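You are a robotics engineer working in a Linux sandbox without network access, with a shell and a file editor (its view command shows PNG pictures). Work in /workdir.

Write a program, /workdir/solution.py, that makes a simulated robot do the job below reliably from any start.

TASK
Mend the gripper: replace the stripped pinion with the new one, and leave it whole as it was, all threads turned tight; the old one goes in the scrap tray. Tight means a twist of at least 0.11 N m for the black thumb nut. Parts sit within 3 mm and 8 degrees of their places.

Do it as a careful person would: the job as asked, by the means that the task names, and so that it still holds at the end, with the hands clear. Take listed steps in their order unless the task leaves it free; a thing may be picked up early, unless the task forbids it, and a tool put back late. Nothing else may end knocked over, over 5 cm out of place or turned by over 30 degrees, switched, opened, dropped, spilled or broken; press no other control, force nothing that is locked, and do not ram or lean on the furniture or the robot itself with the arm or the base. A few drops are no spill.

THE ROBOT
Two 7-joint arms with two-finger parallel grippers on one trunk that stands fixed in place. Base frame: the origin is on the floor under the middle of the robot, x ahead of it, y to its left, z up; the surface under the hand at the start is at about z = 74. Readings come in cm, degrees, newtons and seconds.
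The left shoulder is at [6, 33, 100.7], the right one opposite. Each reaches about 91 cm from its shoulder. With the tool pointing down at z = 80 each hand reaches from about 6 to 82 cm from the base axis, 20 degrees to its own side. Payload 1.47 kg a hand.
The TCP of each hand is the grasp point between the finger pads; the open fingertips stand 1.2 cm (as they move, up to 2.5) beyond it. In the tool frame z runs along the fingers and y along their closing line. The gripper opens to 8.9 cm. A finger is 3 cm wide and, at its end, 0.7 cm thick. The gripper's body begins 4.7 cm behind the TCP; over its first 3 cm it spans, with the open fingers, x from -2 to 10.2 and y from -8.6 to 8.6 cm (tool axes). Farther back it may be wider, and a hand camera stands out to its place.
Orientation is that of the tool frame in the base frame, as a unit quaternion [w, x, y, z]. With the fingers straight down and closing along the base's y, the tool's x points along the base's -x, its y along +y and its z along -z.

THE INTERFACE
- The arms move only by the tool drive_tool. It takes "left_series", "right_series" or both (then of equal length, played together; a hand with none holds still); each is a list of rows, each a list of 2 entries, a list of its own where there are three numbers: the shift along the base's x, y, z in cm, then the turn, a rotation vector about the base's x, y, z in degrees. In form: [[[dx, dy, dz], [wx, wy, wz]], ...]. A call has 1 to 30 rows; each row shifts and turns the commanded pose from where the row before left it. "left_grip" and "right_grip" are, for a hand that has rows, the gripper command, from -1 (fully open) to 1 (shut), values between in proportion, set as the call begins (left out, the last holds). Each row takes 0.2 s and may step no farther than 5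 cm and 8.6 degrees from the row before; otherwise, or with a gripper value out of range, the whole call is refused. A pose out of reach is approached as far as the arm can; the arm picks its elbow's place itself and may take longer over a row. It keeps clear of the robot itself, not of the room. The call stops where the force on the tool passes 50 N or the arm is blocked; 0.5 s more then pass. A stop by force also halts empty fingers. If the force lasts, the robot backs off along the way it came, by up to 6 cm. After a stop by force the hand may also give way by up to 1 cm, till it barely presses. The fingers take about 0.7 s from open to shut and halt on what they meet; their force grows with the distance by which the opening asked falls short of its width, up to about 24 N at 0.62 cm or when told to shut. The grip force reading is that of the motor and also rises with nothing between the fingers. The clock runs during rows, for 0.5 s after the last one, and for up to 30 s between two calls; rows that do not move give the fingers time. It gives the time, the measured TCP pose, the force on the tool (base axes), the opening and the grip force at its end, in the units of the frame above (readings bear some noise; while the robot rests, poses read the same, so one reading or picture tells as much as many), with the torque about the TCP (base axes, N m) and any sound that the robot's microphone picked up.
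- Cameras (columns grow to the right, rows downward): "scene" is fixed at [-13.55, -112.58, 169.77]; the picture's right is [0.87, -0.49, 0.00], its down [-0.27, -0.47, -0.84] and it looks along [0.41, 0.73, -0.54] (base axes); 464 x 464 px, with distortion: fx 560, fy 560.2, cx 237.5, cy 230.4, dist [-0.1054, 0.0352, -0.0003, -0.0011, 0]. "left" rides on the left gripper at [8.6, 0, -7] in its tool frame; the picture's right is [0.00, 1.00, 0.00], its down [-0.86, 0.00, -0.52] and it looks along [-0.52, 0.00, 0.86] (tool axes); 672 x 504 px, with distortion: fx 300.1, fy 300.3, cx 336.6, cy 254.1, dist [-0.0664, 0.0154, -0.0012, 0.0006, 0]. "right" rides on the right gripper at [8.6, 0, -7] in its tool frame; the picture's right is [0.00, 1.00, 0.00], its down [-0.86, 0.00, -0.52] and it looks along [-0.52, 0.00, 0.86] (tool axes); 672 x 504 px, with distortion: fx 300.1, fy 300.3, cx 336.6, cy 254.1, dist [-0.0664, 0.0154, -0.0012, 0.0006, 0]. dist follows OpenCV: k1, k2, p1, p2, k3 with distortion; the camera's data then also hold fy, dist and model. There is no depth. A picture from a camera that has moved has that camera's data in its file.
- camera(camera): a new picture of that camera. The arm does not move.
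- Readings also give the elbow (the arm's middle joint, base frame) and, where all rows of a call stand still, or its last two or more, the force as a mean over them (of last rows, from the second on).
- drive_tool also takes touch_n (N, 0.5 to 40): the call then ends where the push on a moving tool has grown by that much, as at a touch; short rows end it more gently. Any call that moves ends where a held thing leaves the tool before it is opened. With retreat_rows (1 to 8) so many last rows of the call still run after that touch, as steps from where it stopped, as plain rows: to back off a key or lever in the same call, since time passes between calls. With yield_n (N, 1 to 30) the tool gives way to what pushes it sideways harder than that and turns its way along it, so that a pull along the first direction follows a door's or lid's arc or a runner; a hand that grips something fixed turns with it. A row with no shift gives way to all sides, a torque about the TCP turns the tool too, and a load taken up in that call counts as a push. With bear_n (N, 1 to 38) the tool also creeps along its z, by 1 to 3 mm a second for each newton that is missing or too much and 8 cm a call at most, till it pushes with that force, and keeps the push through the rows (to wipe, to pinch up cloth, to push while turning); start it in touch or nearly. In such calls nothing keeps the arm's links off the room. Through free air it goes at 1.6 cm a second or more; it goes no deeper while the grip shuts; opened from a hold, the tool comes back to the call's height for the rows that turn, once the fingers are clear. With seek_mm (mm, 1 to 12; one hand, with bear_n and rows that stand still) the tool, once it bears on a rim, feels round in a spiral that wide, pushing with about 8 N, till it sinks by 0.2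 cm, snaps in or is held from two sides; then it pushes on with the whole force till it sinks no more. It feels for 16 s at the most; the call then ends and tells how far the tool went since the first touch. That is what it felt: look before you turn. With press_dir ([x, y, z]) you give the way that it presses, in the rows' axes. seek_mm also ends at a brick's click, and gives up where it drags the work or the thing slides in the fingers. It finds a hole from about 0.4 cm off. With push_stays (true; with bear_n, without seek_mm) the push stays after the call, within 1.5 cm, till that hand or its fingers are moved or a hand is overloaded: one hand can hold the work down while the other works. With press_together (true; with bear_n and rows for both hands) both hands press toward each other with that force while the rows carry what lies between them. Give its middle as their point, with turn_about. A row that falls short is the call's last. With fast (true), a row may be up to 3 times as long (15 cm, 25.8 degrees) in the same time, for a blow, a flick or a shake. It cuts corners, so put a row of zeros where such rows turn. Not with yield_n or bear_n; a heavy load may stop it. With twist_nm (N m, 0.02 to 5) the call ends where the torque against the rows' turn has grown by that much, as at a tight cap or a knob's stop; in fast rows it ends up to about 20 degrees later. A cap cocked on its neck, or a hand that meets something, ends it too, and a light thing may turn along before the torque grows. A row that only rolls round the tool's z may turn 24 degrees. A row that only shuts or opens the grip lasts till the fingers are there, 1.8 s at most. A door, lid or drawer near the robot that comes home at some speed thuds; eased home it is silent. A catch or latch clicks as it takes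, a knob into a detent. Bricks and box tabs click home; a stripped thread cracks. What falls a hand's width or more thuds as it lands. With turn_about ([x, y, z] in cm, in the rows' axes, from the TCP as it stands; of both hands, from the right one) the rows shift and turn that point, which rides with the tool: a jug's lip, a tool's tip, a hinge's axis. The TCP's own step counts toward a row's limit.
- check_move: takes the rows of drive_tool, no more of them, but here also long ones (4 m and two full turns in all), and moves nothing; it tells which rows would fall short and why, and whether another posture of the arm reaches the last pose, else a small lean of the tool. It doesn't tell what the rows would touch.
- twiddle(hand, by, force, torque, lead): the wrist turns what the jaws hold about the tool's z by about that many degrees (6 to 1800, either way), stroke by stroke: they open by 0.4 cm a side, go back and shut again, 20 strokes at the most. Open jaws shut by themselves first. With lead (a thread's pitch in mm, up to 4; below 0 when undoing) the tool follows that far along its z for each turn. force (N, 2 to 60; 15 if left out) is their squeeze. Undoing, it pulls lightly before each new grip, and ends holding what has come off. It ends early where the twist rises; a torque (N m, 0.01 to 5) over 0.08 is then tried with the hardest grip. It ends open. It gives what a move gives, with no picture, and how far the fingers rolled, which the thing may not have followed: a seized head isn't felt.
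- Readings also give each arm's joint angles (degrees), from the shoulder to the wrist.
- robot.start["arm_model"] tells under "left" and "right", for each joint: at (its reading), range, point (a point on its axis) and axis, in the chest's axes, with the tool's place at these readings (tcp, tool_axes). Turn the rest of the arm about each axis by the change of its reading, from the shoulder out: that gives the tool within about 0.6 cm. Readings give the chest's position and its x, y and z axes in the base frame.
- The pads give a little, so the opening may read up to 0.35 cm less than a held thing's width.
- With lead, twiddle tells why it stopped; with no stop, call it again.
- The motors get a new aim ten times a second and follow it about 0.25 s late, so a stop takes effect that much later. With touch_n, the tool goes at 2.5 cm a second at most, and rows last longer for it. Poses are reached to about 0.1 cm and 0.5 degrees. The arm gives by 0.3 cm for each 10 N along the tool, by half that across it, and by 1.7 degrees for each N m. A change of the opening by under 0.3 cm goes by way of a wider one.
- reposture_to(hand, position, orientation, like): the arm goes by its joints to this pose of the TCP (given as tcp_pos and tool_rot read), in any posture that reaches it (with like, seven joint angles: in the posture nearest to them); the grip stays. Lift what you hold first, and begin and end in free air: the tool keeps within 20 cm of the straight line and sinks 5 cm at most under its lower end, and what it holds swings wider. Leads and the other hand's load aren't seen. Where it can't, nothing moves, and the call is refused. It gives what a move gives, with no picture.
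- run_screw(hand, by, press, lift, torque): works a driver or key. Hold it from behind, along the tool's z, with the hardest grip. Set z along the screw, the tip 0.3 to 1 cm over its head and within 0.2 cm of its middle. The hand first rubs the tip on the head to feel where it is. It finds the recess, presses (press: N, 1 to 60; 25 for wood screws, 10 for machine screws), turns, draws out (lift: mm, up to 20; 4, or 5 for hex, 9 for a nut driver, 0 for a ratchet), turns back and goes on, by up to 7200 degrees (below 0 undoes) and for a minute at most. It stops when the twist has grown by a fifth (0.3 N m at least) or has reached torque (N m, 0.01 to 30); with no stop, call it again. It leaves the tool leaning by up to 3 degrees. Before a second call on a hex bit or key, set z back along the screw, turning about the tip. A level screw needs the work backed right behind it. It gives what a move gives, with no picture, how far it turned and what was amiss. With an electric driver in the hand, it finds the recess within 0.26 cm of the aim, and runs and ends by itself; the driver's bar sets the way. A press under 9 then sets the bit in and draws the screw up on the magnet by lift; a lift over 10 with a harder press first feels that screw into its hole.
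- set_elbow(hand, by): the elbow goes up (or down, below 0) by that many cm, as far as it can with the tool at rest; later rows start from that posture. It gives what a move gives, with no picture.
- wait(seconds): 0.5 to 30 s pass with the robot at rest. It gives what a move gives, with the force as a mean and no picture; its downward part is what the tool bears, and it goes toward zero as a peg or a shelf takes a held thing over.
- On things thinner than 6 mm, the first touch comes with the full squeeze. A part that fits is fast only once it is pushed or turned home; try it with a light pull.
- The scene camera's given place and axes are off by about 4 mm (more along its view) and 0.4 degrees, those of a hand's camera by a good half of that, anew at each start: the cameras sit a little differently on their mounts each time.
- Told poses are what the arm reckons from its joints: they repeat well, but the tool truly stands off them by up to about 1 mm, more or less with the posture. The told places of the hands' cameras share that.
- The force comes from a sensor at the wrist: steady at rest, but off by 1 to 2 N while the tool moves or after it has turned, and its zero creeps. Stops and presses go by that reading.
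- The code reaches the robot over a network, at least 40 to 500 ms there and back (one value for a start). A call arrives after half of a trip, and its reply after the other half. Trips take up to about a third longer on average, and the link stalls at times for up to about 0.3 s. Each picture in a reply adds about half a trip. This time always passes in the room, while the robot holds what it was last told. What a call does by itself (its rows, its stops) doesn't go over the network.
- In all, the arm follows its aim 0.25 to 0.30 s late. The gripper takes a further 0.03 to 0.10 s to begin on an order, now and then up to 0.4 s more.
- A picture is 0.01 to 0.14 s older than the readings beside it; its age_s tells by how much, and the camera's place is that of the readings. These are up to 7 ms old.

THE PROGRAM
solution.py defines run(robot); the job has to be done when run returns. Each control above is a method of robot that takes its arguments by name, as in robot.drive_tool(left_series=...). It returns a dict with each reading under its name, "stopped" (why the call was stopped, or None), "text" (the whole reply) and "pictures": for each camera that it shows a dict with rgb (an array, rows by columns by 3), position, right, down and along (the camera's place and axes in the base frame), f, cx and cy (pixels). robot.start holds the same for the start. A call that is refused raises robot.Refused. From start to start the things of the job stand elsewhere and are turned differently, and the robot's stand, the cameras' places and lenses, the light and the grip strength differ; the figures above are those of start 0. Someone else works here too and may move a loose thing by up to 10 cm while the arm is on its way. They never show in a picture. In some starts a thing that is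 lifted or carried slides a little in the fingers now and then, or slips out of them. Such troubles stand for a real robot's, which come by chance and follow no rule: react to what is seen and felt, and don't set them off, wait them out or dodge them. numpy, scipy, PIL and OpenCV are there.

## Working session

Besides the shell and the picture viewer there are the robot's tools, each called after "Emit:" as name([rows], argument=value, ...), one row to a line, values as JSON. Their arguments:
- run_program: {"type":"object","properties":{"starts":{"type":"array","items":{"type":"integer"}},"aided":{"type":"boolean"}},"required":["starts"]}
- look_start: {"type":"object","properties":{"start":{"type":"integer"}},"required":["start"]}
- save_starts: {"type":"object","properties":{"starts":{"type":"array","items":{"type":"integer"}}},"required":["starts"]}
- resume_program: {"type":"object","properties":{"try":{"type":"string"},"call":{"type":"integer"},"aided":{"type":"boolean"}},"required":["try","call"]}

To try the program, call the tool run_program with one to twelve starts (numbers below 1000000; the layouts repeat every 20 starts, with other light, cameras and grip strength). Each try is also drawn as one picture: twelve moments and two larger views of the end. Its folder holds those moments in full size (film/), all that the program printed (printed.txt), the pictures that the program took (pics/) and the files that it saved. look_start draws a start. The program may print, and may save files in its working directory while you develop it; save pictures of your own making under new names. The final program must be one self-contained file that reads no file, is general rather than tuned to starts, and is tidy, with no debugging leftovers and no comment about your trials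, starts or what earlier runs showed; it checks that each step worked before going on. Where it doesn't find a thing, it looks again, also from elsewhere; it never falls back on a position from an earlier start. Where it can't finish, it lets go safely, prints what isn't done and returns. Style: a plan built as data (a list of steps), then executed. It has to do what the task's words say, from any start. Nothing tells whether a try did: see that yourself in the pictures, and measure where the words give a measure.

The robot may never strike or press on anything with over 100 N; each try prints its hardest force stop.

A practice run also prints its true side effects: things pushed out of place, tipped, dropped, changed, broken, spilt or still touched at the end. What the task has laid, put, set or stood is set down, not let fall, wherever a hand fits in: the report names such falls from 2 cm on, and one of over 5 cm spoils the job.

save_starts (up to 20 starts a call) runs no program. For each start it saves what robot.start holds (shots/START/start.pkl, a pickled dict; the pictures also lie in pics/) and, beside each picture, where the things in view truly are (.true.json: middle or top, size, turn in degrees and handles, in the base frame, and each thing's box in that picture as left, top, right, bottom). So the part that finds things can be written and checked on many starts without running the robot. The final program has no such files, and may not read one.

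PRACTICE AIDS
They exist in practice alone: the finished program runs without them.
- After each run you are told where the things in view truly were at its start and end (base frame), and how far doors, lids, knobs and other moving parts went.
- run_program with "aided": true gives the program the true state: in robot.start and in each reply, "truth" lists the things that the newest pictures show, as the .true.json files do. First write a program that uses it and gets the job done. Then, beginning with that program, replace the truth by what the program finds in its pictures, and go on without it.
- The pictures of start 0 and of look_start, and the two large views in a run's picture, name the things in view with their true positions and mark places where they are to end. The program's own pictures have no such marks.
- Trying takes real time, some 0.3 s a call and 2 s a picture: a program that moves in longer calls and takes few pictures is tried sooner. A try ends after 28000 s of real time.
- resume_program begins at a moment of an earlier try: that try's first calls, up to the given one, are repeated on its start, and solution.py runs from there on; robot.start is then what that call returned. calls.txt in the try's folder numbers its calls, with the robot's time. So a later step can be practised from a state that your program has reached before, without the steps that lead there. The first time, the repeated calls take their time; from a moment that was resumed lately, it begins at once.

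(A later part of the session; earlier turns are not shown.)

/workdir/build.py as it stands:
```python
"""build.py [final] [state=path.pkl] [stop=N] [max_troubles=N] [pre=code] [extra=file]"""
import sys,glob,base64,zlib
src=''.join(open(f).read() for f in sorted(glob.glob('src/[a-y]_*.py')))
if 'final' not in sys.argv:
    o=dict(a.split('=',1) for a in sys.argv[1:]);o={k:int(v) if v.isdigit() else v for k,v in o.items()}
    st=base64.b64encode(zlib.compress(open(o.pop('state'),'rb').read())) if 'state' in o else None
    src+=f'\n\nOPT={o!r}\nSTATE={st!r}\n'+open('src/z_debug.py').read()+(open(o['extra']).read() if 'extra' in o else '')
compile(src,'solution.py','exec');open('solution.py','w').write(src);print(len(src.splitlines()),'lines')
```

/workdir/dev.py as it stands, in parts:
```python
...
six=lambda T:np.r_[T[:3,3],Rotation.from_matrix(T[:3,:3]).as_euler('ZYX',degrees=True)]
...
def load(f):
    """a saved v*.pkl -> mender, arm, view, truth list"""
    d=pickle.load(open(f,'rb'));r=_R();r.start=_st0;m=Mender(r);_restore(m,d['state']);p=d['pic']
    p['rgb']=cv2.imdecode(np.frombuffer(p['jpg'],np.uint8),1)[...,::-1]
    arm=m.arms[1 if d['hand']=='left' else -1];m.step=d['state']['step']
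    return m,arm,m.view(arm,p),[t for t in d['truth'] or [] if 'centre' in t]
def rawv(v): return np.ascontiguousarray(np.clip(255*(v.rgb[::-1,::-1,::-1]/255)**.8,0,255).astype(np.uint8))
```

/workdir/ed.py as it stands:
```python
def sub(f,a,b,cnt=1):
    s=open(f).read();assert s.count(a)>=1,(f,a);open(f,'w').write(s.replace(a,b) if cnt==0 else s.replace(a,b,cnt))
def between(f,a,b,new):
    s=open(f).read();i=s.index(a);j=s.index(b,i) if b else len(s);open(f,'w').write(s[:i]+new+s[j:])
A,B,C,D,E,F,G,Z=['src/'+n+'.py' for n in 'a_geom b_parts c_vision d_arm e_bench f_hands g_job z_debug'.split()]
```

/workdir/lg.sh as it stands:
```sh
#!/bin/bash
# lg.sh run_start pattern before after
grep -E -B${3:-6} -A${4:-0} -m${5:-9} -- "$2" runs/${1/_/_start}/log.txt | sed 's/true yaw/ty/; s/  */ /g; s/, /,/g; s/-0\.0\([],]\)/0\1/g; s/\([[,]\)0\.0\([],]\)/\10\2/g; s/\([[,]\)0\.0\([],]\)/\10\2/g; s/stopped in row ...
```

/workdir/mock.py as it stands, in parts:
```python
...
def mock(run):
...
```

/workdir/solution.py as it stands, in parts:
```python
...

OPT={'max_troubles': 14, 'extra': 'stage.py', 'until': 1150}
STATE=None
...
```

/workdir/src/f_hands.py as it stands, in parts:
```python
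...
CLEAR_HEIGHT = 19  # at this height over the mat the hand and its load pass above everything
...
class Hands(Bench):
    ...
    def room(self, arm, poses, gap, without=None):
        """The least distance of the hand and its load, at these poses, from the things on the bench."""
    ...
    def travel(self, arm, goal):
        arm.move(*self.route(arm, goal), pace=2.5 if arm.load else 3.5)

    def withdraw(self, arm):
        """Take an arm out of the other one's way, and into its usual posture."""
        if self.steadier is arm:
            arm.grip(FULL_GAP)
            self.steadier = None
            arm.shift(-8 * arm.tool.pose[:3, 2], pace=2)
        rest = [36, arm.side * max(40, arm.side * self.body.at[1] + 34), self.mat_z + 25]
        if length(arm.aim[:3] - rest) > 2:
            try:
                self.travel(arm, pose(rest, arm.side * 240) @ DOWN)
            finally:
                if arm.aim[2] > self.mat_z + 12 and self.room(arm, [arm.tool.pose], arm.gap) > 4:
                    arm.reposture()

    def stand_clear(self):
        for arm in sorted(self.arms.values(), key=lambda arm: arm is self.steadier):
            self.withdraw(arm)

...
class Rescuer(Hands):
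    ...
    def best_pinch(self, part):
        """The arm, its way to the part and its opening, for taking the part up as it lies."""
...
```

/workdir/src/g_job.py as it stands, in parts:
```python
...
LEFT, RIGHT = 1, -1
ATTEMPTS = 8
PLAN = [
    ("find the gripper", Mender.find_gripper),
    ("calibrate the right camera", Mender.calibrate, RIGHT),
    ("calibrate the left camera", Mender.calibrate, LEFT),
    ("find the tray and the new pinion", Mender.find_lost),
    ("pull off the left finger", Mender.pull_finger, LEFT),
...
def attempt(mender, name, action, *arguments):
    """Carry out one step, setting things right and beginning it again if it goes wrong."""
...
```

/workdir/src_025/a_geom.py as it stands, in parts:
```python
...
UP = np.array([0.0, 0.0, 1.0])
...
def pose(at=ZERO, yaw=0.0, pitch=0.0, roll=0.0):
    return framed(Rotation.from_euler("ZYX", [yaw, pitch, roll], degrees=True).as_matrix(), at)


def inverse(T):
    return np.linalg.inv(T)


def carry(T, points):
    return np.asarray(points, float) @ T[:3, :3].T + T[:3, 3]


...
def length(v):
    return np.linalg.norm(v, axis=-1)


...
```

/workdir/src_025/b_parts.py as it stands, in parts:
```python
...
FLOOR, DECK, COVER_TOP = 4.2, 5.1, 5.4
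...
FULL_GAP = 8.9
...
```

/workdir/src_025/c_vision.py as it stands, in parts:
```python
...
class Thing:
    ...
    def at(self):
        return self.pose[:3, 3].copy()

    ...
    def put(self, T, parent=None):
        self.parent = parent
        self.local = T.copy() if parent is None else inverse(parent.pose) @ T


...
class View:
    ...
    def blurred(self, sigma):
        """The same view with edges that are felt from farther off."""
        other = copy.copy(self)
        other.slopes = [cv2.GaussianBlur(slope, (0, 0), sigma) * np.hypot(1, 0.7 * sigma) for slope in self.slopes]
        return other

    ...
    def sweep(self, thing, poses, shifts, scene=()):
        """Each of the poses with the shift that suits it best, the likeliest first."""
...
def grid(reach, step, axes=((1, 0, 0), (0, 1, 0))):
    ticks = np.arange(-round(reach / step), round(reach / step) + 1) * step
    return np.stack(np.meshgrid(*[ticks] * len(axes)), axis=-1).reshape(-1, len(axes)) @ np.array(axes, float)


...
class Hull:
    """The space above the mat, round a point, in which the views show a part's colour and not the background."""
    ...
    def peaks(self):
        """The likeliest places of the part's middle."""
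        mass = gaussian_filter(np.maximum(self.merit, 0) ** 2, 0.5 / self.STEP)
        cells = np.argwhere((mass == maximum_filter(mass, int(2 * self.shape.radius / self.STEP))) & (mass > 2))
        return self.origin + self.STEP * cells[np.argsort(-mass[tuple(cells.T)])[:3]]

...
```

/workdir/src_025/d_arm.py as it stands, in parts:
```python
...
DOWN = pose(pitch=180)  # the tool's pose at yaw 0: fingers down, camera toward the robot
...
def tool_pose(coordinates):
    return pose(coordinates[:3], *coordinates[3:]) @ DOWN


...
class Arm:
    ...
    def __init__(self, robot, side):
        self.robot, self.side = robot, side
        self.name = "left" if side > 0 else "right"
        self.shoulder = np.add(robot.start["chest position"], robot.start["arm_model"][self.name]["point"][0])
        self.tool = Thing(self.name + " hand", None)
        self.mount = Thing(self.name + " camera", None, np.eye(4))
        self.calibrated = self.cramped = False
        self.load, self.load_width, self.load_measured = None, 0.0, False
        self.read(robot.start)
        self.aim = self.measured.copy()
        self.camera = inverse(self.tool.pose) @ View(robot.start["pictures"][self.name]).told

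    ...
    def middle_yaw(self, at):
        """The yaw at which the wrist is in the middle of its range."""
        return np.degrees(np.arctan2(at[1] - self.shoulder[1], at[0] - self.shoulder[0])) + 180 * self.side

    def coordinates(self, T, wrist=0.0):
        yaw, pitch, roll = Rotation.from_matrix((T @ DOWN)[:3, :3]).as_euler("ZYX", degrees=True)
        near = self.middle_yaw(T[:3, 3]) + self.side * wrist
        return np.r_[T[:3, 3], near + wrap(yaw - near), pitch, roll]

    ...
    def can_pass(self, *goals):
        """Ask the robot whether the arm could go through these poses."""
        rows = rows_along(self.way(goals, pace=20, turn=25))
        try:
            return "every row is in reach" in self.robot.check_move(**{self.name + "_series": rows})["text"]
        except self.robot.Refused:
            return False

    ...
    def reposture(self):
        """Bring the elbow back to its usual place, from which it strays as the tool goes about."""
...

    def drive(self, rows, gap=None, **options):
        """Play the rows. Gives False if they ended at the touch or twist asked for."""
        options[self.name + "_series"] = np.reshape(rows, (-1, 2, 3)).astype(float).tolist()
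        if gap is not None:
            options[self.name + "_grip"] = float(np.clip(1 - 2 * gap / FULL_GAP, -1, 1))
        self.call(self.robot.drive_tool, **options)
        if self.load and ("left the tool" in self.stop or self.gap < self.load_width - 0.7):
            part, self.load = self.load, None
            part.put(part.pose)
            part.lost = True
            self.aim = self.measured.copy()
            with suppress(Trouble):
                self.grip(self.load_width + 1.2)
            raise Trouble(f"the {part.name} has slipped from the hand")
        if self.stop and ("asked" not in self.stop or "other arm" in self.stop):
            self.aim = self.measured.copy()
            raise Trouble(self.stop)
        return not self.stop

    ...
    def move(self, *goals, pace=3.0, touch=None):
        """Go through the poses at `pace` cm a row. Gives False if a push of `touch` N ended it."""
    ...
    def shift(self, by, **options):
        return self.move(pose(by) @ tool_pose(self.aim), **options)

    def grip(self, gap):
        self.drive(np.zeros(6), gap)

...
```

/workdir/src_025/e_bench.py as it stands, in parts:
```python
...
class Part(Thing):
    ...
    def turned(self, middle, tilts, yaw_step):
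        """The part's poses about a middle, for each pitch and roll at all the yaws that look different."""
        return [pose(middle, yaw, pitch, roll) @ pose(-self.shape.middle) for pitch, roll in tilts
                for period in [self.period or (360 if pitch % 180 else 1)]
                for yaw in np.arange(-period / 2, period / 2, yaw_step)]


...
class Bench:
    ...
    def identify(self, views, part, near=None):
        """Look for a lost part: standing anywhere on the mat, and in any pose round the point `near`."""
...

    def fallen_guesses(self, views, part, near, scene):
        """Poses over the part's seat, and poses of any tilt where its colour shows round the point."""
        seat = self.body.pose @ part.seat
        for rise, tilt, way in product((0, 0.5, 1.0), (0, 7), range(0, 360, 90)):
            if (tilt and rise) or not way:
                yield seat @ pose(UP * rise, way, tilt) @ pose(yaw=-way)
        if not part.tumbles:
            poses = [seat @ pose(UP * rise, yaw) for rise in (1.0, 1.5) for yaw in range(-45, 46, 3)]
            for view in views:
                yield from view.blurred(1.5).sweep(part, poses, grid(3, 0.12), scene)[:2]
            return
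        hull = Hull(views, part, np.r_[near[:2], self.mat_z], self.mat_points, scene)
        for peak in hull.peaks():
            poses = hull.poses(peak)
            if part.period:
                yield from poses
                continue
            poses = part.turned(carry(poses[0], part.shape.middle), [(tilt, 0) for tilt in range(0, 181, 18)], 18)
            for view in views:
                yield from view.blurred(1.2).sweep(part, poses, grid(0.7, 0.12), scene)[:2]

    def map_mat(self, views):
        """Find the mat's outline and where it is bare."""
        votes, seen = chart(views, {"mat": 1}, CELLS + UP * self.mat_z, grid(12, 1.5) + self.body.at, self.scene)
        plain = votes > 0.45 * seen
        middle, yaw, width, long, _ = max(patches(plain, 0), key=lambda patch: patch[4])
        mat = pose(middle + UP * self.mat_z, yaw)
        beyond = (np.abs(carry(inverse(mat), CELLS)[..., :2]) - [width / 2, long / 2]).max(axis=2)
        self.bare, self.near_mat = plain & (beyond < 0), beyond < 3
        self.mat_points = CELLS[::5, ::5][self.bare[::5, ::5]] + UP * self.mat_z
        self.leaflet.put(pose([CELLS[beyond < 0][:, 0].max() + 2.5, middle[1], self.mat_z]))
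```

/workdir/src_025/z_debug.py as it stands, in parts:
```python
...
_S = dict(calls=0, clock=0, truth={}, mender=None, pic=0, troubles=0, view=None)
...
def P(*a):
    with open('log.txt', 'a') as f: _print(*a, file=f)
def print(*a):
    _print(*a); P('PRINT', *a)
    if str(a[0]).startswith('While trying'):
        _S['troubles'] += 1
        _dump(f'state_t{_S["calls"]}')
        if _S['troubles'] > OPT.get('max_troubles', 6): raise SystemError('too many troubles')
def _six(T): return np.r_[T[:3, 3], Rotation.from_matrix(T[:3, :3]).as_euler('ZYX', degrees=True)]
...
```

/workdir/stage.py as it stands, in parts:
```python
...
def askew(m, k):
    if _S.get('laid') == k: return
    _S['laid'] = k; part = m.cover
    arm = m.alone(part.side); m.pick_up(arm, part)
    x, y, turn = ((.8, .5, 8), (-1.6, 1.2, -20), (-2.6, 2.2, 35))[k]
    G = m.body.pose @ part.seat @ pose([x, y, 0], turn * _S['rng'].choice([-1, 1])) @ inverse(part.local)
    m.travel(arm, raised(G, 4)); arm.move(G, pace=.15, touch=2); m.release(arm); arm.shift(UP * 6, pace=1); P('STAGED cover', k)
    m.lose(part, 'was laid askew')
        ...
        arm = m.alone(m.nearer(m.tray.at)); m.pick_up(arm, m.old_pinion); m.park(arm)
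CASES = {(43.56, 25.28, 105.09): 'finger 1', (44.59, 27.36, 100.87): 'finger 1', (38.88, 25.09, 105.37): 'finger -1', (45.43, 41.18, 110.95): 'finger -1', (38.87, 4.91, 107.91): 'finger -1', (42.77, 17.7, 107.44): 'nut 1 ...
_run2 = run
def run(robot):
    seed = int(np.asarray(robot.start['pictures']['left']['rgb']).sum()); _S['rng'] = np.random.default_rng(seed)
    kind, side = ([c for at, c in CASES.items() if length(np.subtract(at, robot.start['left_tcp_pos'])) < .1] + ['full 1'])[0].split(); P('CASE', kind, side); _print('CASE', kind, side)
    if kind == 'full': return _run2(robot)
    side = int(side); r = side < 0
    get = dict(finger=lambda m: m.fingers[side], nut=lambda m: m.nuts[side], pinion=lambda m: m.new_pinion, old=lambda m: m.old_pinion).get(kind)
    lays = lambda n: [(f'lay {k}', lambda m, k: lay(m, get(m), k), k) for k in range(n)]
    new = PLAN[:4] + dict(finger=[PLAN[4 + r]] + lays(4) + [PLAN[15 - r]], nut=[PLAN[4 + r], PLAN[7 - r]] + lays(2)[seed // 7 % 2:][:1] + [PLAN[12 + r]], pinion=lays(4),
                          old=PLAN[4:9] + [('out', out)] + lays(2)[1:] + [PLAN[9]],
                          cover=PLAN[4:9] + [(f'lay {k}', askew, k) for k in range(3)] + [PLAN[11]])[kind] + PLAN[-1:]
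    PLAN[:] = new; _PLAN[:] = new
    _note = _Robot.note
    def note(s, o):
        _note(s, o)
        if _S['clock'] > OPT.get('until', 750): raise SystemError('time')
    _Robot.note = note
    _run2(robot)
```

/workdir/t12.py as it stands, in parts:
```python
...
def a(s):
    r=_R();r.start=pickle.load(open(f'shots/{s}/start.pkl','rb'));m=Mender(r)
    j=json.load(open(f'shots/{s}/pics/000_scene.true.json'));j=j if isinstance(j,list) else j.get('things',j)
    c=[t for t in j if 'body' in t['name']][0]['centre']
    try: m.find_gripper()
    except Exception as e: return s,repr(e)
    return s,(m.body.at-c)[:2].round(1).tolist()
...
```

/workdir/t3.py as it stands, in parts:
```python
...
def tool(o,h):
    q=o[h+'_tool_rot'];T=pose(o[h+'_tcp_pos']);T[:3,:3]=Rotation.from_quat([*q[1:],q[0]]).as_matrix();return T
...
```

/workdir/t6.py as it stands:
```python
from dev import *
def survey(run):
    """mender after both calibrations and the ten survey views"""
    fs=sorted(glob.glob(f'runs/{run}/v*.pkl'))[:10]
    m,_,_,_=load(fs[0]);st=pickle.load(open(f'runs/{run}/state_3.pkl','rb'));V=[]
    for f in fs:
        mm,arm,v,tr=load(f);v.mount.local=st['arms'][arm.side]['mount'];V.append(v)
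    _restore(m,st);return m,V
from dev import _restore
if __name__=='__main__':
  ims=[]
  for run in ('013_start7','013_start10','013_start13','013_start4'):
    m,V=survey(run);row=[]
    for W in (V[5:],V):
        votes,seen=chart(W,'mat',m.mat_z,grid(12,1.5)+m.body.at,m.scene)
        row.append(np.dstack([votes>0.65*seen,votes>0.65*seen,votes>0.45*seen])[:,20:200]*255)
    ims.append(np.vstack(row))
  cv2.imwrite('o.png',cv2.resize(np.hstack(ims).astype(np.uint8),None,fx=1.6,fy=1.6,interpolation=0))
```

```bash
cd /workdir && bash lg.sh 025_54 "fell short of its" 5 4 3 | cut -c1-200; head -c 1500 runs/025_start46/calls.txt; ls runs/025_start46/film
```

```text
PRINT While trying to lay 0: the right nut was laid on its side
#144 297.2 r n1 d[0,0,0,0,0,0] {grip: 0.15} -> [34.67,15.64,83.48] [120.1,55.0,0.4] F [0,0.1,-0.1] Tz -0.01 g 3.81 0.2 j7 141.8 
#145 299.7 r n12 d[-2.23,3.92,3.15,0,0,0] {touch_n: 15} -> [33.22,18.15,85.53] [120.0,55.0,0.2] F [0,0,-0.2] Tz 0.01 g 3.81 0.0 j7 132.1 right hand out of reach,approached as far as the arm 
#146 301.3 r n22 d[2.78,-58.15,14.29,47.69,27.35,0.05] -> [33.08,17.91,90.05] [120.0,55.1,0.1] F [0,0,-0.1] Tz 0.01 g 3.81 0.0 j7 128.0 right hand out of reach,approached as far as the arm c
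#147 reposture_to right [82.8,72.3,-20.0,26.7,-23.7,119.3,124.8] None
PRINT While trying to lay 0: the right arm fell short of its goal
#148 304.2 r n21 d[2.92,-57.91,9.77,47.74,27.44,0.06] -> [33.01,17.74,91.91] [120.0,54.9,0.1] F [0,-0.2,0] Tz 0.01 g 3.81 0.2 j7 120.0 right hand out of reach,approached as far as the arm ca
#149 reposture_to right [86.4,72.2,-36.4,27.5,-10.7,118.9,120.1] None
PRINT While trying to lay 0: the right arm fell short of its goal
#150 310.3 r n20 d[2.99,-57.74,7.91,47.6,27.41,0.06] -> [36.06,-40.11,99.73] [120.0,0,0] F [0.1,0.2,-0.3] Tz 0.0 g 3.81 0.1 j7 101.9 
#151 reposture_to right [-5.5,-33.5,-6.5,142.0,-3.7,71.3,50.1] None
#152 316.2 l n13 d[0.14,-34.06,-9.05,-0.01,0.13,41.41] -> [36.11,12.98,90.73] [-78.9,0.1,0.3] F [0.2,0.8,-0.3] Tz -0.01 g 8.88 0.1 j7 128.4 
#153 camera left
--
#299 654.2 r n4 d[0,0,0,0.05,0.05,90.0] -> [31.11,-1.92,90.8] [-73.0,0.2,-0.1] F [-0.2,0.1,0.2] Tz 0.02 g 8.88 0.2 j7 -175.5 right hand out of reach,approached as far as the arm can: row 1 (
#300 camera right
 identify right nut True False [ 31.18 -1.81 75.56 84.55 -89.71 95.32] tilt 90 rel [-11.78 -14.98 0.75] err [-0.02 0.09 0.05] ty -92.0 tilt 90 sup [0.31,0.34,0.45,0.5,0.54,0.72,0.77,0.77]
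#301 658.5 r n24 d[4.89,-38.08,9.02,-0.14,0.08,-166.99] -> [30.98,-1.99,91.77] [-73.4,0.2,0.3] F [-0.1,0,0.2] Tz 0.04 g 8.88 0.1 j7 -175.1 right hand out of reach,approached as far as the ar
#302 reposture_to right [95.4,-14.1,-42.6,136.3,-11.7,54.5,-46.0] None
PRINT While trying to fit and tighten the right nut: the right arm fell short of its goal
#303 669.0 r n24 d[5.02,-38.01,8.05,0.12,0.2,-166.58] -> [36.02,-39.98,99.94] [120.3,-0.2,-0.1] F [0.2,0.1,-0.1] Tz 0.01 g 8.88 0.1 j7 66.7 
#304 reposture_to right [-5.5,-33.6,-6.3,141.9,-3.5,71.5,50.3] None
#305 check every row is in reach
 best_pinch right nut right [ 32.78 -1.8 77.6 -180.13 -0. 0.28] 2.9 56 sup []
1 7.0 s drive_tool
2 8.3 s reposture_to
3 14.9 s drive_tool
4 15.9 s reposture_to
5 20.1 s drive_tool
6 20.3 s camera
7 21.8 s drive_tool
8 22.2 s camera
9 23.7 s drive_tool
10 24.1 s camera
11 25.7 s drive_tool
12 26.1 s camera
13 34.0 s drive_tool
14 35.4 s drive_tool
15 35.5 s camera
16 41.7 s drive_tool
17 43.1 s drive_tool
18 45.1 s drive_tool
19 47.4 s drive_tool
20 48.6 s drive_tool
21 53.2 s drive_tool
22 54.0 s reposture_to
23 57.5 s drive_tool
24 57.6 s camera
25 59.1 s drive_tool
26 59.5 s camera
27 61.0 s drive_tool
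28 61.4 s camera
29 63.0 s drive_tool
30 63.4 s camera
31 71.4 s drive_tool
32 72.4 s drive_tool
33 72.5 s camera
34 78.6 s drive_tool
35 80.0 s drive_tool
36 82.1 s drive_tool
37 84.3 s drive_tool
38 85.5 s drive_tool
39 88.5 s drive_tool
40 89.9 s drive_tool
41 90.0 s camera
42 93.3 s drive_tool
43 96.6 s drive_tool
44 98.1 s drive_tool
45 99.2 s drive_tool
46 103.2 s drive_tool
47 104.3 s drive_tool
48 104.4 s camera
49 105.7 s drive_tool
50 109.3 s drive_tool
51 110.3 s drive_tool
52 110.4 s camera
53 114.2 s drive_tool
54 114.4 s check_move
55 117.3 s drive_tool
56 117.6 s camera
57 118.8 s drive_tool
58 120.8 s drive_tool
59 123.3 s drive_tool
60 124.4 s drive_tool
61 126.0 s drive_tool
62 126.1 s camera
63 127.3 s drive_tool
64 129.1 s drive_tool
65 132.4 s drive_tool
66 133.7 s reposture_to
67 134.8 s drive_tool
68 134.9 s camera
69 135.9 s check_move
70 136.9 s drive_tool
71 143.3 s drive_tool
72 148.0 s drive_tool
73 149.0 s drive_tool
74 15100_0s.png
01_20s.png
02_42s.png
03_71s.png
04_90s.png
05_109s.png
06_132s.png
07_160s.png
08_207s.png
09_269s.png
10_324s.png
11_379s.png
```

```bash
cd /workdir && for s in 51 58; do grep -a -A26 "STAGED cover 2" runs/025_start$s/log.txt | grep -a "camera\|identify" | cut -c1-220; grep -a "identify cover" runs/025_start$s/log.txt | head -4 | sed 's/  */ /g' | cut -c1-200; done
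```

```text
#352 camera left
#354 camera left
#356 camera left
#358 camera left
    identify cover False False [ 40.31   5.45  81.44 -34.67   0.29   0.07] tilt 0 rel [-2.65  2.29  6.63] err [ 3.11 -3.65  4.67] true yaw -100.0 tilt 52 sup [0.3, 0.3, 0.31, 0.31, 0.31, 0.32, 0.32, 0.4] 24.8s
#360 camera left
#362 camera left
#364 camera left
#366 camera left
    identify cover False False [ 40.31   5.45  81.44 -34.67   0.29   0.07] tilt 0 rel [-2.65  2.29  6.63] err [ 3.11 -3.65  4.67] true yaw -100.0 tilt 52 sup [0.28, 0.29, 0.3, 0.31, 0.31, 0.31, 0.32, 0.35] 27.7s
#368 camera left
#370 camera left
 identify cover True False [43.87 3.87 81.45 8.55 -0.19 0.35] tilt 0 rel [0.91 0.71 6.64] err [0.07 0.07 0.08] true yaw -81.0 tilt 0 sup [0.72, 0.72, 0.72, 0.72, 0.72, 0.72, 0.72, 0.72] 25.1s
 identify cover True False [ 32.96 -18.78 74.84 -90.35 -0.05 -0.17] tilt 0 rel [-10.01 -21.95 0.02] err [-0.04 0.12 0.07] true yaw 180.0 tilt 0 sup [0.29, 0.29, 0.83, 0.83, 0.83, 0.83, 0.83, 0.83] 5.3
 identify cover True False [41.45 4.52 81.24 21.46 -8.26 -5.69] tilt 10 rel [-1.51 1.35 6.42] err [0.02 0.05 0.06] true yaw -69.0 tilt 10 sup [0.76, 0.76, 0.76, 0.76, 0.76, 0.76, 0.76, 0.76] 27.4s
 identify cover True False [ 33.05 -18.77 74.82 -89.97 0.2 -0.22] tilt 0 rel [ -9.91 -21.94 0.01] err [-0.05 0.13 0.05] true yaw 180.0 tilt 0 sup [0.24, 0.24, 0.83, 0.83, 0.83, 0.83, 0.83, 0.83] 6.8s
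#348 camera left
#350 camera left
#352 camera left
#354 camera left
    identify cover False False [ 55.64   5.28  81.41 -34.59  -0.06   0.15] tilt 0 rel [-2.52  2.22  6.59] err [ 4.13 -2.43  4.74] true yaw -106.0 tilt 47 sup [0.28, 0.28, 0.29, 0.29, 0.31, 0.32, 0.34, 0.36] 24.4s
#356 camera left
#358 camera left
#360 camera left
#362 camera left
    identify cover False False [ 55.64   5.28  81.41 -34.59  -0.06   0.15] tilt 0 rel [-2.52  2.22  6.59] err [ 4.13 -2.43  4.74] true yaw -106.0 tilt 47 sup [0.29, 0.29, 0.29, 0.3, 0.32, 0.36, 0.37, 0.37] 27.8s
#364 camera left
#366 camera left
 identify cover True False [58.83 3.72 81.52 7.9 -0.11 0.33] tilt 0 rel [0.68 0.66 6.69] err [-0.07 0.01 0.15] true yaw -82.0 tilt 0 sup [0.74, 0.74, 0.74, 0.74, 0.74, 0.74, 0.74, 0.74] 23.7s
 identify cover True False [ 43.03 -21.73 74.84 1.12 0.17 0.21] tilt 0 rel [-15.13 -24.79 0.01] err [ 0.03 -0.03 0.07] true yaw -89.0 tilt 0 sup [0.52, 0.57, 0.81, 0.81, 0.83, 0.83, 0.83, 0.83] 6.8s
 identify cover True False [ 56.55 4.37 81.32 -19.88 -7.66 -1.05] tilt 8 rel [-1.6 1.31 6.5 ] err [-0.04 0.12 0.05] true yaw -110.0 tilt 8 sup [0.74, 0.74, 0.74, 0.74, 0.74, 0.74, 0.74, 0.74] 24.6s
 identify cover True False [ 43.16 -21.77 74.82 0.73 0.1 0.2 ] tilt 0 rel [-14.99 -24.83 -0.01] err [ 0.06 -0.07 0.05] true yaw -89.0 tilt 0 sup [0.3, 0.33, 0.75, 0.83, 0.83, 0.83, 0.83, 0.83] 6.7s
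```

```bash
cd /workdir && cat > /tmp/t.py <<'EOF'
from dev import *
R=[]
for s,N in ((51,(352,354,356,358)),(58,(348,350,352,354))):
    I=[]
    for n in N:
        m,a,v,tr=load(f'runs/025_start{s}/v{n:04d}.pkl');I.append(cv2.resize(rawv(v),None,fx=.66,fy=.66,interpolation=cv2.INTER_AREA))
    R.append(np.hstack(I))
cv2.imwrite('o.png',np.vstack(R))
EOF
python3 - < /tmp/t.py
```

```text
(no output)
```

View /workdir/o.png

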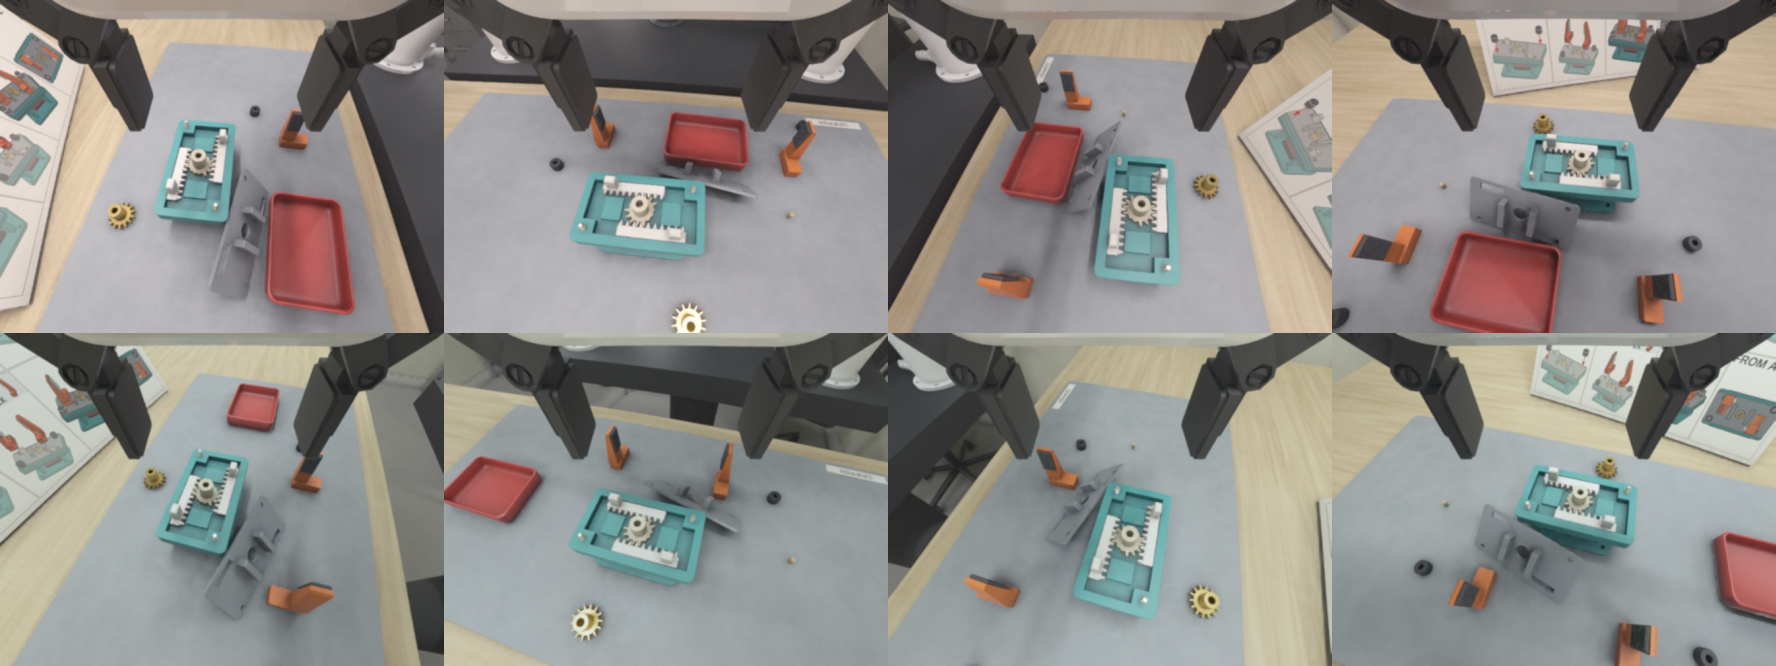

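```bash
cd /workdir && cat > /tmp/e.py <<'EOF'
from ed import *
between(E,'    def fallen_guesses','    def map_mat','''    def fallen_guesses(self, views, part, near, scene):
        """Poses over the part's seat, and those into which it may have fallen round the point."""
        for rise, tilt, way in product((0, 0.5, 1.0), (0, 7), range(0, 360, 90)):
            if (tilt and rise) or not way:
                yield self.body.pose @ part.seat @ pose(UP * rise, way, tilt) @ pose(yaw=-way)
        if part is self.cover:
            for view in views:
                yield from self.propped_guesses(view.blurred(1.5), part, scene)
            return
        hull = Hull(views, part, np.r_[near[:2], self.mat_z], self.mat_points, scene)
        for peak in hull.peaks():
            poses = hull.poses(peak)
            if part.period:
                yield from poses
                continue
            poses = part.turned(carry(poses[0], part.shape.middle), [(tilt, 0) for tilt in range(0, 181, 18)], 18)
            for view in views:
                yield from view.blurred(1.2).sweep(part, poses, grid(0.7, 0.12), scene)[:2]

    def propped_guesses(self, view, plate, scene):
        """Poses in which a plate lies askew on top of the body, or leans on it with one edge on the mat."""
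        on_top = [self.body.pose @ plate.seat @ pose(UP * rise, yaw) for rise in (1, 1.5) for yaw in range(-45, 46, 3)]
        leaning = []
        for heading, spin in product(range(0, 360, 4), (0, 90)):
            flank, span = self.body.pose @ pose(yaw=heading), 2 * plate.shape.corners[:, spin // 90].max()
            wall = carry(inverse(flank), self.body.points)[:, 0].max()
            poses = [flank @ pose([wall + min(DECK / np.tan(a), span * np.cos(a)), 0, 0], pitch=np.degrees(a)) @
                     pose([-span / 2, 0, 0], spin) for a in np.arange(4.2 / span, 1.2, 0.55 / span)]
            shifts = (grid(6, 0.2, [flank[:3, 1]])[:, None] + grid(0.6, 0.2, [flank[:3, 0]])).reshape(-1, 3)
            leaning += view.sweep(plate, poses, shifts, scene)[:1]
        return (view.sweep(plate, on_top, grid(3, 0.12), scene)[:2] +
                view.sweep(plate, leaning, grid(0.3, 0.1), scene)[:3])

''')
between(F,'    def withdraw','    def stand_clear','''    def ease(self, arm):
        """Bring a cramped arm into a freer posture, by the first of several short moves that it can make."""
        start, gap = arm.aim, arm.gap
        unwind = np.clip(arm.middle_yaw(start) - start[3], -45, 45)
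        rises = (8, 3) if start[2] < self.mat_z + CLEAR_HEIGHT else (0,)
        for rise, aside, turn, righting in product(rises, sorted(grid(6, 6), key=length), (unwind, 0), (1, 0)):
            finish = start + [*(aside + UP * rise), turn, *(-righting * start[4:])]
            way = [tool_pose(c) for c in np.linspace(start, finish, 8)]
            if self.room(arm, way, gap) >= min(self.room(arm, way[:1], gap), 0.5) and arm.can_pass(way[-1]):
                arm.move(way[-1], pace=0.5, touch=7)
                break
        if arm.aim[2] > self.mat_z + 12 and self.room(arm, [arm.tool.pose], gap) > 4:
            arm.reposture()
        arm.cramped = False

    def withdraw(self, arm):
        """Take an arm out of the other one's way, and into its usual posture."""
        if self.steadier is arm:
            arm.grip(FULL_GAP)
            self.steadier = None
            arm.shift(-8 * arm.tool.pose[:3, 2], pace=2)
        if arm.cramped:
            self.ease(arm)
        rest = [36, arm.side * max(40, arm.side * self.body.at[1] + 34), self.mat_z + 25]
        if length(arm.aim[:3] - rest) > 2:
            self.travel(arm, pose(rest, arm.side * 240) @ DOWN)
            arm.reposture()

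''')
sub(D,'''            self.cramped = False

    def drive''','''
    def drive''')
sub(G,'ATTEMPTS = 8','ATTEMPTS = 12')
EOF
python3 - < /tmp/e.py
cat > /tmp/t.py <<'EOF'
from dev import *
for s,N in ((51,(352,354,356,358)),(58,(348,350,352,354)),(51,(360,362,364,366)),(58,(356,358,360,362))):
    V=[]
    for n in N:
        m,a,v,tr=load(f'runs/025_start{s}/v{n:04d}.pkl');V.append(v)
    p=m.cover;t=time.time()
    w=m.weigh;L=[]
    def w2(*a):
        r=w(*a);L.append(round(float(r[0]),2));return r
    m.weigh=w2
    print(m.identify(V,p,p.at),round(time.time()-t),six(p.pose),carry(p.pose,p.shape.middle),[ (t['centre'],t['yaw'],t['tilt']) for t in tr if 'cover' in t['name']],sorted(L)[::-1][:10])
    if p.lost: continue
    for a in m.arms.values(): a.can_pass=lambda *g:True
    try:
        arm,way,gap=m.best_pinch(p);print('  ',p.side,arm.name,arm.coordinates(way[-1]),gap,six(DOWN@inverse(way[-1])@p.pose))
    except Trouble as e: print(e)
EOF
python3 - < /tmp/t.py
```

```text
True 142 [ 37.78   9.05  77.1  -10.29 -52.03   0.02] [37.22  9.15 77.54] [([37.2, 9.1, 77.5], -100.0, 52)] [0.67, 0.67, 0.4, 0.32, 0.32, 0.31, 0.31, 0.31, 0.3, 0.3]
   -1 right [ 35.87   9.39  79.77 -10.28  -0.     0.01] 5.4 [  1.95   0.    -2.68   0.   -52.03  -0.  ]
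True 144 [ 51.98   7.63  76.99 -15.78 -47.01   0.17] [51.47  7.77 77.48] [([51.5, 7.7, 77.4], -106.0, 47)] [0.64, 0.64, 0.36, 0.34, 0.32, 0.31, 0.29, 0.29, 0.29, 0.28]
   -1 right [ 50.17   8.13  79.74 -15.65  -0.     0.12] 5.4 [  1.88  -0.    -2.75   0.   -47.01  -0.  ]
True 146 [ 37.79   9.05  77.13 -10.23 -52.04   0.02] [37.22  9.16 77.58] [([37.2, 9.1, 77.5], -100.0, 52)] [0.7, 0.7, 0.7, 0.7, 0.51, 0.37, 0.35, 0.32, 0.31, 0.31]
   -1 right [ 35.88   9.4   79.8  -10.21  -0.     0.02] 5.4 [  1.95  -0.    -2.67   0.   -52.04  -0.  ]
True 140 [ 51.98   7.62  77.   -15.62 -47.06   0.03] [51.47  7.76 77.5 ] [([51.5, 7.7, 77.4], -106.0, 47)] [0.66, 0.66, 0.66, 0.37, 0.37, 0.36, 0.36, 0.32, 0.3, 0.29]
   -1 right [ 50.17   8.12  79.76 -15.6   -0.     0.02] 5.4 [  1.88  -0.    -2.75   0.   -47.06  -0.  ]
```

```bash
cd /workdir && cat > /tmp/e.py <<'EOF'
from ed import *
between(E,'    def propped_guesses','    def map_mat','''    def propped_guesses(self, view, plate, scene):
        """Poses in which a plate lies askew on top of the body, or leans on it with one edge on the mat."""
        on_top = [self.body.pose @ plate.seat @ pose(UP * rise, yaw) for rise in (1, 1.5) for yaw in range(-45, 46, 3)]
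        x, y, _ = carry(inverse(self.body.pose), view.pose[:3, 3])
        flanks = [self.body.pose @ pose(yaw=np.degrees(np.arctan2(y, x)) + turn) for turn in range(-70, 71, 5)]
        leaning = []
        for flank, (spin, span) in product(flanks, zip((0, 90), np.ptp(plate.shape.corners, axis=0))):
            wall = carry(inverse(flank), self.body.points)[:, 0].max()
            poses = [flank @ pose([wall + min(DECK / np.tan(a), span * np.cos(a)), 0, 0], pitch=np.degrees(a)) @
                     pose([-span / 2, 0, 0], spin) for a in np.arange(FLOOR / span, 1.2, 0.55 / span)]
            shifts = (grid(6, 0.2, [flank[:3, 1]])[:, None] + grid(0.6, 0.2, [flank[:3, 0]])).reshape(-1, 3)
            leaning += view.sweep(plate, poses, shifts, scene)[:1]
        return (view.sweep(plate, on_top, grid(3, 0.12), scene)[:2] +
                view.sweep(plate, leaning, grid(0.3, 0.1), scene)[:3])

''')
EOF
python3 - < /tmp/e.py; python3 - < /tmp/t.py
```

```text
True 88 [ 37.78   9.05  77.1  -10.29 -52.03   0.02] [37.22  9.15 77.54] [([37.2, 9.1, 77.5], -100.0, 52)] [0.67, 0.67, 0.67, 0.67, 0.4, 0.33, 0.32, 0.32, 0.31, 0.31]
   -1 right [ 35.87   9.39  79.77 -10.28   0.     0.01] 5.4 [  1.95   0.    -2.68   0.   -52.03  -0.  ]
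True 79 [ 51.98   7.63  76.99 -15.79 -47.03   0.18] [51.47  7.77 77.48] [([51.5, 7.7, 77.4], -106.0, 47)] [0.64, 0.64, 0.64, 0.64, 0.64, 0.51, 0.36, 0.34, 0.32, 0.31]
   -1 right [ 50.17   8.13  79.74 -15.66   0.     0.12] 5.4 [  1.88   0.    -2.75   0.   -47.03  -0.  ]
True 46 [ 37.79   9.05  77.13 -10.23 -52.04   0.03] [37.22  9.16 77.58] [([37.2, 9.1, 77.5], -100.0, 52)] [0.7, 0.7, 0.7, 0.66, 0.54, 0.39, 0.35, 0.32, 0.31, 0.31]
   -1 right [ 35.88   9.4   79.8  -10.21  -0.     0.02] 5.4 [  1.95  -0.    -2.68   0.   -52.04  -0.  ]
True 43 [ 51.98   7.62  77.   -15.62 -47.06   0.03] [51.47  7.76 77.5 ] [([51.5, 7.7, 77.4], -106.0, 47)] [0.66, 0.66, 0.66, 0.66, 0.66, 0.56, 0.37, 0.37, 0.36, 0.32]
   -1 right [ 50.17   8.12  79.76 -15.6   -0.     0.02] 5.4 [  1.88   0.    -2.75   0.   -47.06  -0.  ]
```

```bash
cd /workdir && grep -a "pinion" runs/025_start47/log.txt | sed 's/  */ /g' | cut -c1-150 | head; grep -a "new pinion" runs/025_start51/log.txt | sed 's/  */ /g' | cut -c1-150 | head -5; cat > /tmp/e.py <<'EOF'
from ed import *
import pickle,re
cases={44:'finger 1',50:'finger 1',46:'finger -1',56:'finger -1',42:'nut 1',54:'nut -1',58:'cover 1',51:'cover 1',53:'cover -1',59:'cover -1',41:'moved 1',52:'moved -1'}
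C={tuple(pickle.load(open(f'shots/{s}/start.pkl','rb'))['left_tcp_pos']):c for s,c in cases.items()}
between('stage.py','CASES = ','_run2 = run',f'''def misplace(m, part, k):
    if _S.get('laid') == k: return
    _S['laid'] = k; rng = _S['rng']; m.stand_clear(); a = rng.uniform(0, 7); r = rng.uniform(4, 10)
    part.put(part.pose @ pose([r * np.cos(a), r * np.sin(a), 0], rng.uniform(-20, 20))); P('STAGED belief', part.name, _six(part.pose))
CASES = {C!r}
''')
sub('stage.py',"((.8, .5, 8), (-1.6, 1.2, -20), (-2.6, 2.2, 35))[k]","((-2.6, 2.2, 35), (4.2, -1, 5), (.3, 7, 10), (-1, -6.6, 20), (-4.3, -1.5, 12))[k]")
sub('stage.py',"[(f'lay {k}', askew, k) for k in range(3)] + [PLAN[11]])","[(f'lay {k}', askew, k) for k in ((0, 2, 1) if side > 0 else (3, 4, 1))] + [PLAN[11]],\n                          moved=PLAN[4:5 + r] + [('lay 0', lambda m: misplace(m, m.body, 0))] + PLAN[5 + r:9] + [('lay 1', lambda m: misplace(m, m.tray, 1)), PLAN[9], ('lay 2', lambda m: misplace(m, m.body, 2)), PLAN[10], ('lay 3', lambda m: misplace(m, m.body, 3)), PLAN[11]])")
EOF
python3 - < /tmp/e.py && python3 mock.py 015_start5 | tail -1 | cut -c1-100 && python3 build.py max_troubles=16 extra=stage.py until=1200 && cp -r src src_026; cat > /tmp/t.py <<'EOF'
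from mock import *
m,r=mock('015_start5')
for s in PLAN[4:6]: attempt(m,*s)
a=m.arms[-1];print(a.aim);a.cramped=True;m.ease(a);print(a.aim)
EOF
python3 - < /tmp/t.py
```

```text
 identify new pinion True False [50.51 8.21 74.8 0.56 -0.05 0.14] tilt 0 rel [-7.5 5.09 -0. ] err [ 0.01 0.1 -0.01] true yaw -146.0 tilt 0 sup [0.78, 
 identify new pinion True False [50.43 8.13 74.79 0.37 0.03 0.07] tilt 0 rel [-7.5 5.12 0. ] err [-0.07 0.03 -0.01] true yaw -146.0 tilt 0 sup [0.77, 
=== STEP 3 find the tray and the new pinion call 38 t 99.8
 best_pinch new pinion left [49.93 7.26 78.39 60.37 -0. 0.06] 2.9 0 sup [] 0.9s
 sight_load new pinion [ 1.08 -0.02 -3.65 -60.15 -0.33 0.14] now 0.59 err [-0.13 -0.1 -0.07] true yaw 65.0 tilt 0 sup [0.77] 0.0s
 identify new pinion True False [46.44 10.75 74.78 0.1 -0.11 0.09] tilt 0 rel [-11.58 7.72 -0.01] err [-0.07 0.04 -0.02] true yaw 66.0 tilt 0 sup [-0.
PRINT The gripper is mended and the stripped pinion is in the scrap tray.
 T new pinion [46.5, 10.7, 76.0] 66.0 0
 T stripped pinion [58.0, 3.0, 80.2] -101.0 0
 identify new pinion True False [50.5 3.53 74.77 -0.16 0.27 -0.08] tilt 0 rel [ 7.53 0.4 -0.03] err [ 0.01 0.13 -0.04] true yaw 32.0 tilt 0 sup [0.88,
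 identify new pinion True False [50.58 3.49 74.81 -1.07 0.05 0.05] tilt 0 rel [7.52 0.42 0.01] err [0.08 0.08 0.01] true yaw 32.0 tilt 0 sup [0.89, 0.
=== STEP 3 find the tray and the new pinion call 38 t 95.0
 T new pinion [51.8, 8.6, 76.0] 40.0 0
015_start5 True 406 [('left fing', -11, 8, -180, 0.1), ('right fin', -11, -8, 90, 0.1), ('right nut'
1936 lines
[  47.4    -0.1    84.16 -270.     -0.      0.  ]
[  47.4    -0.1    92.16 -225.     -0.     -0.  ]
```

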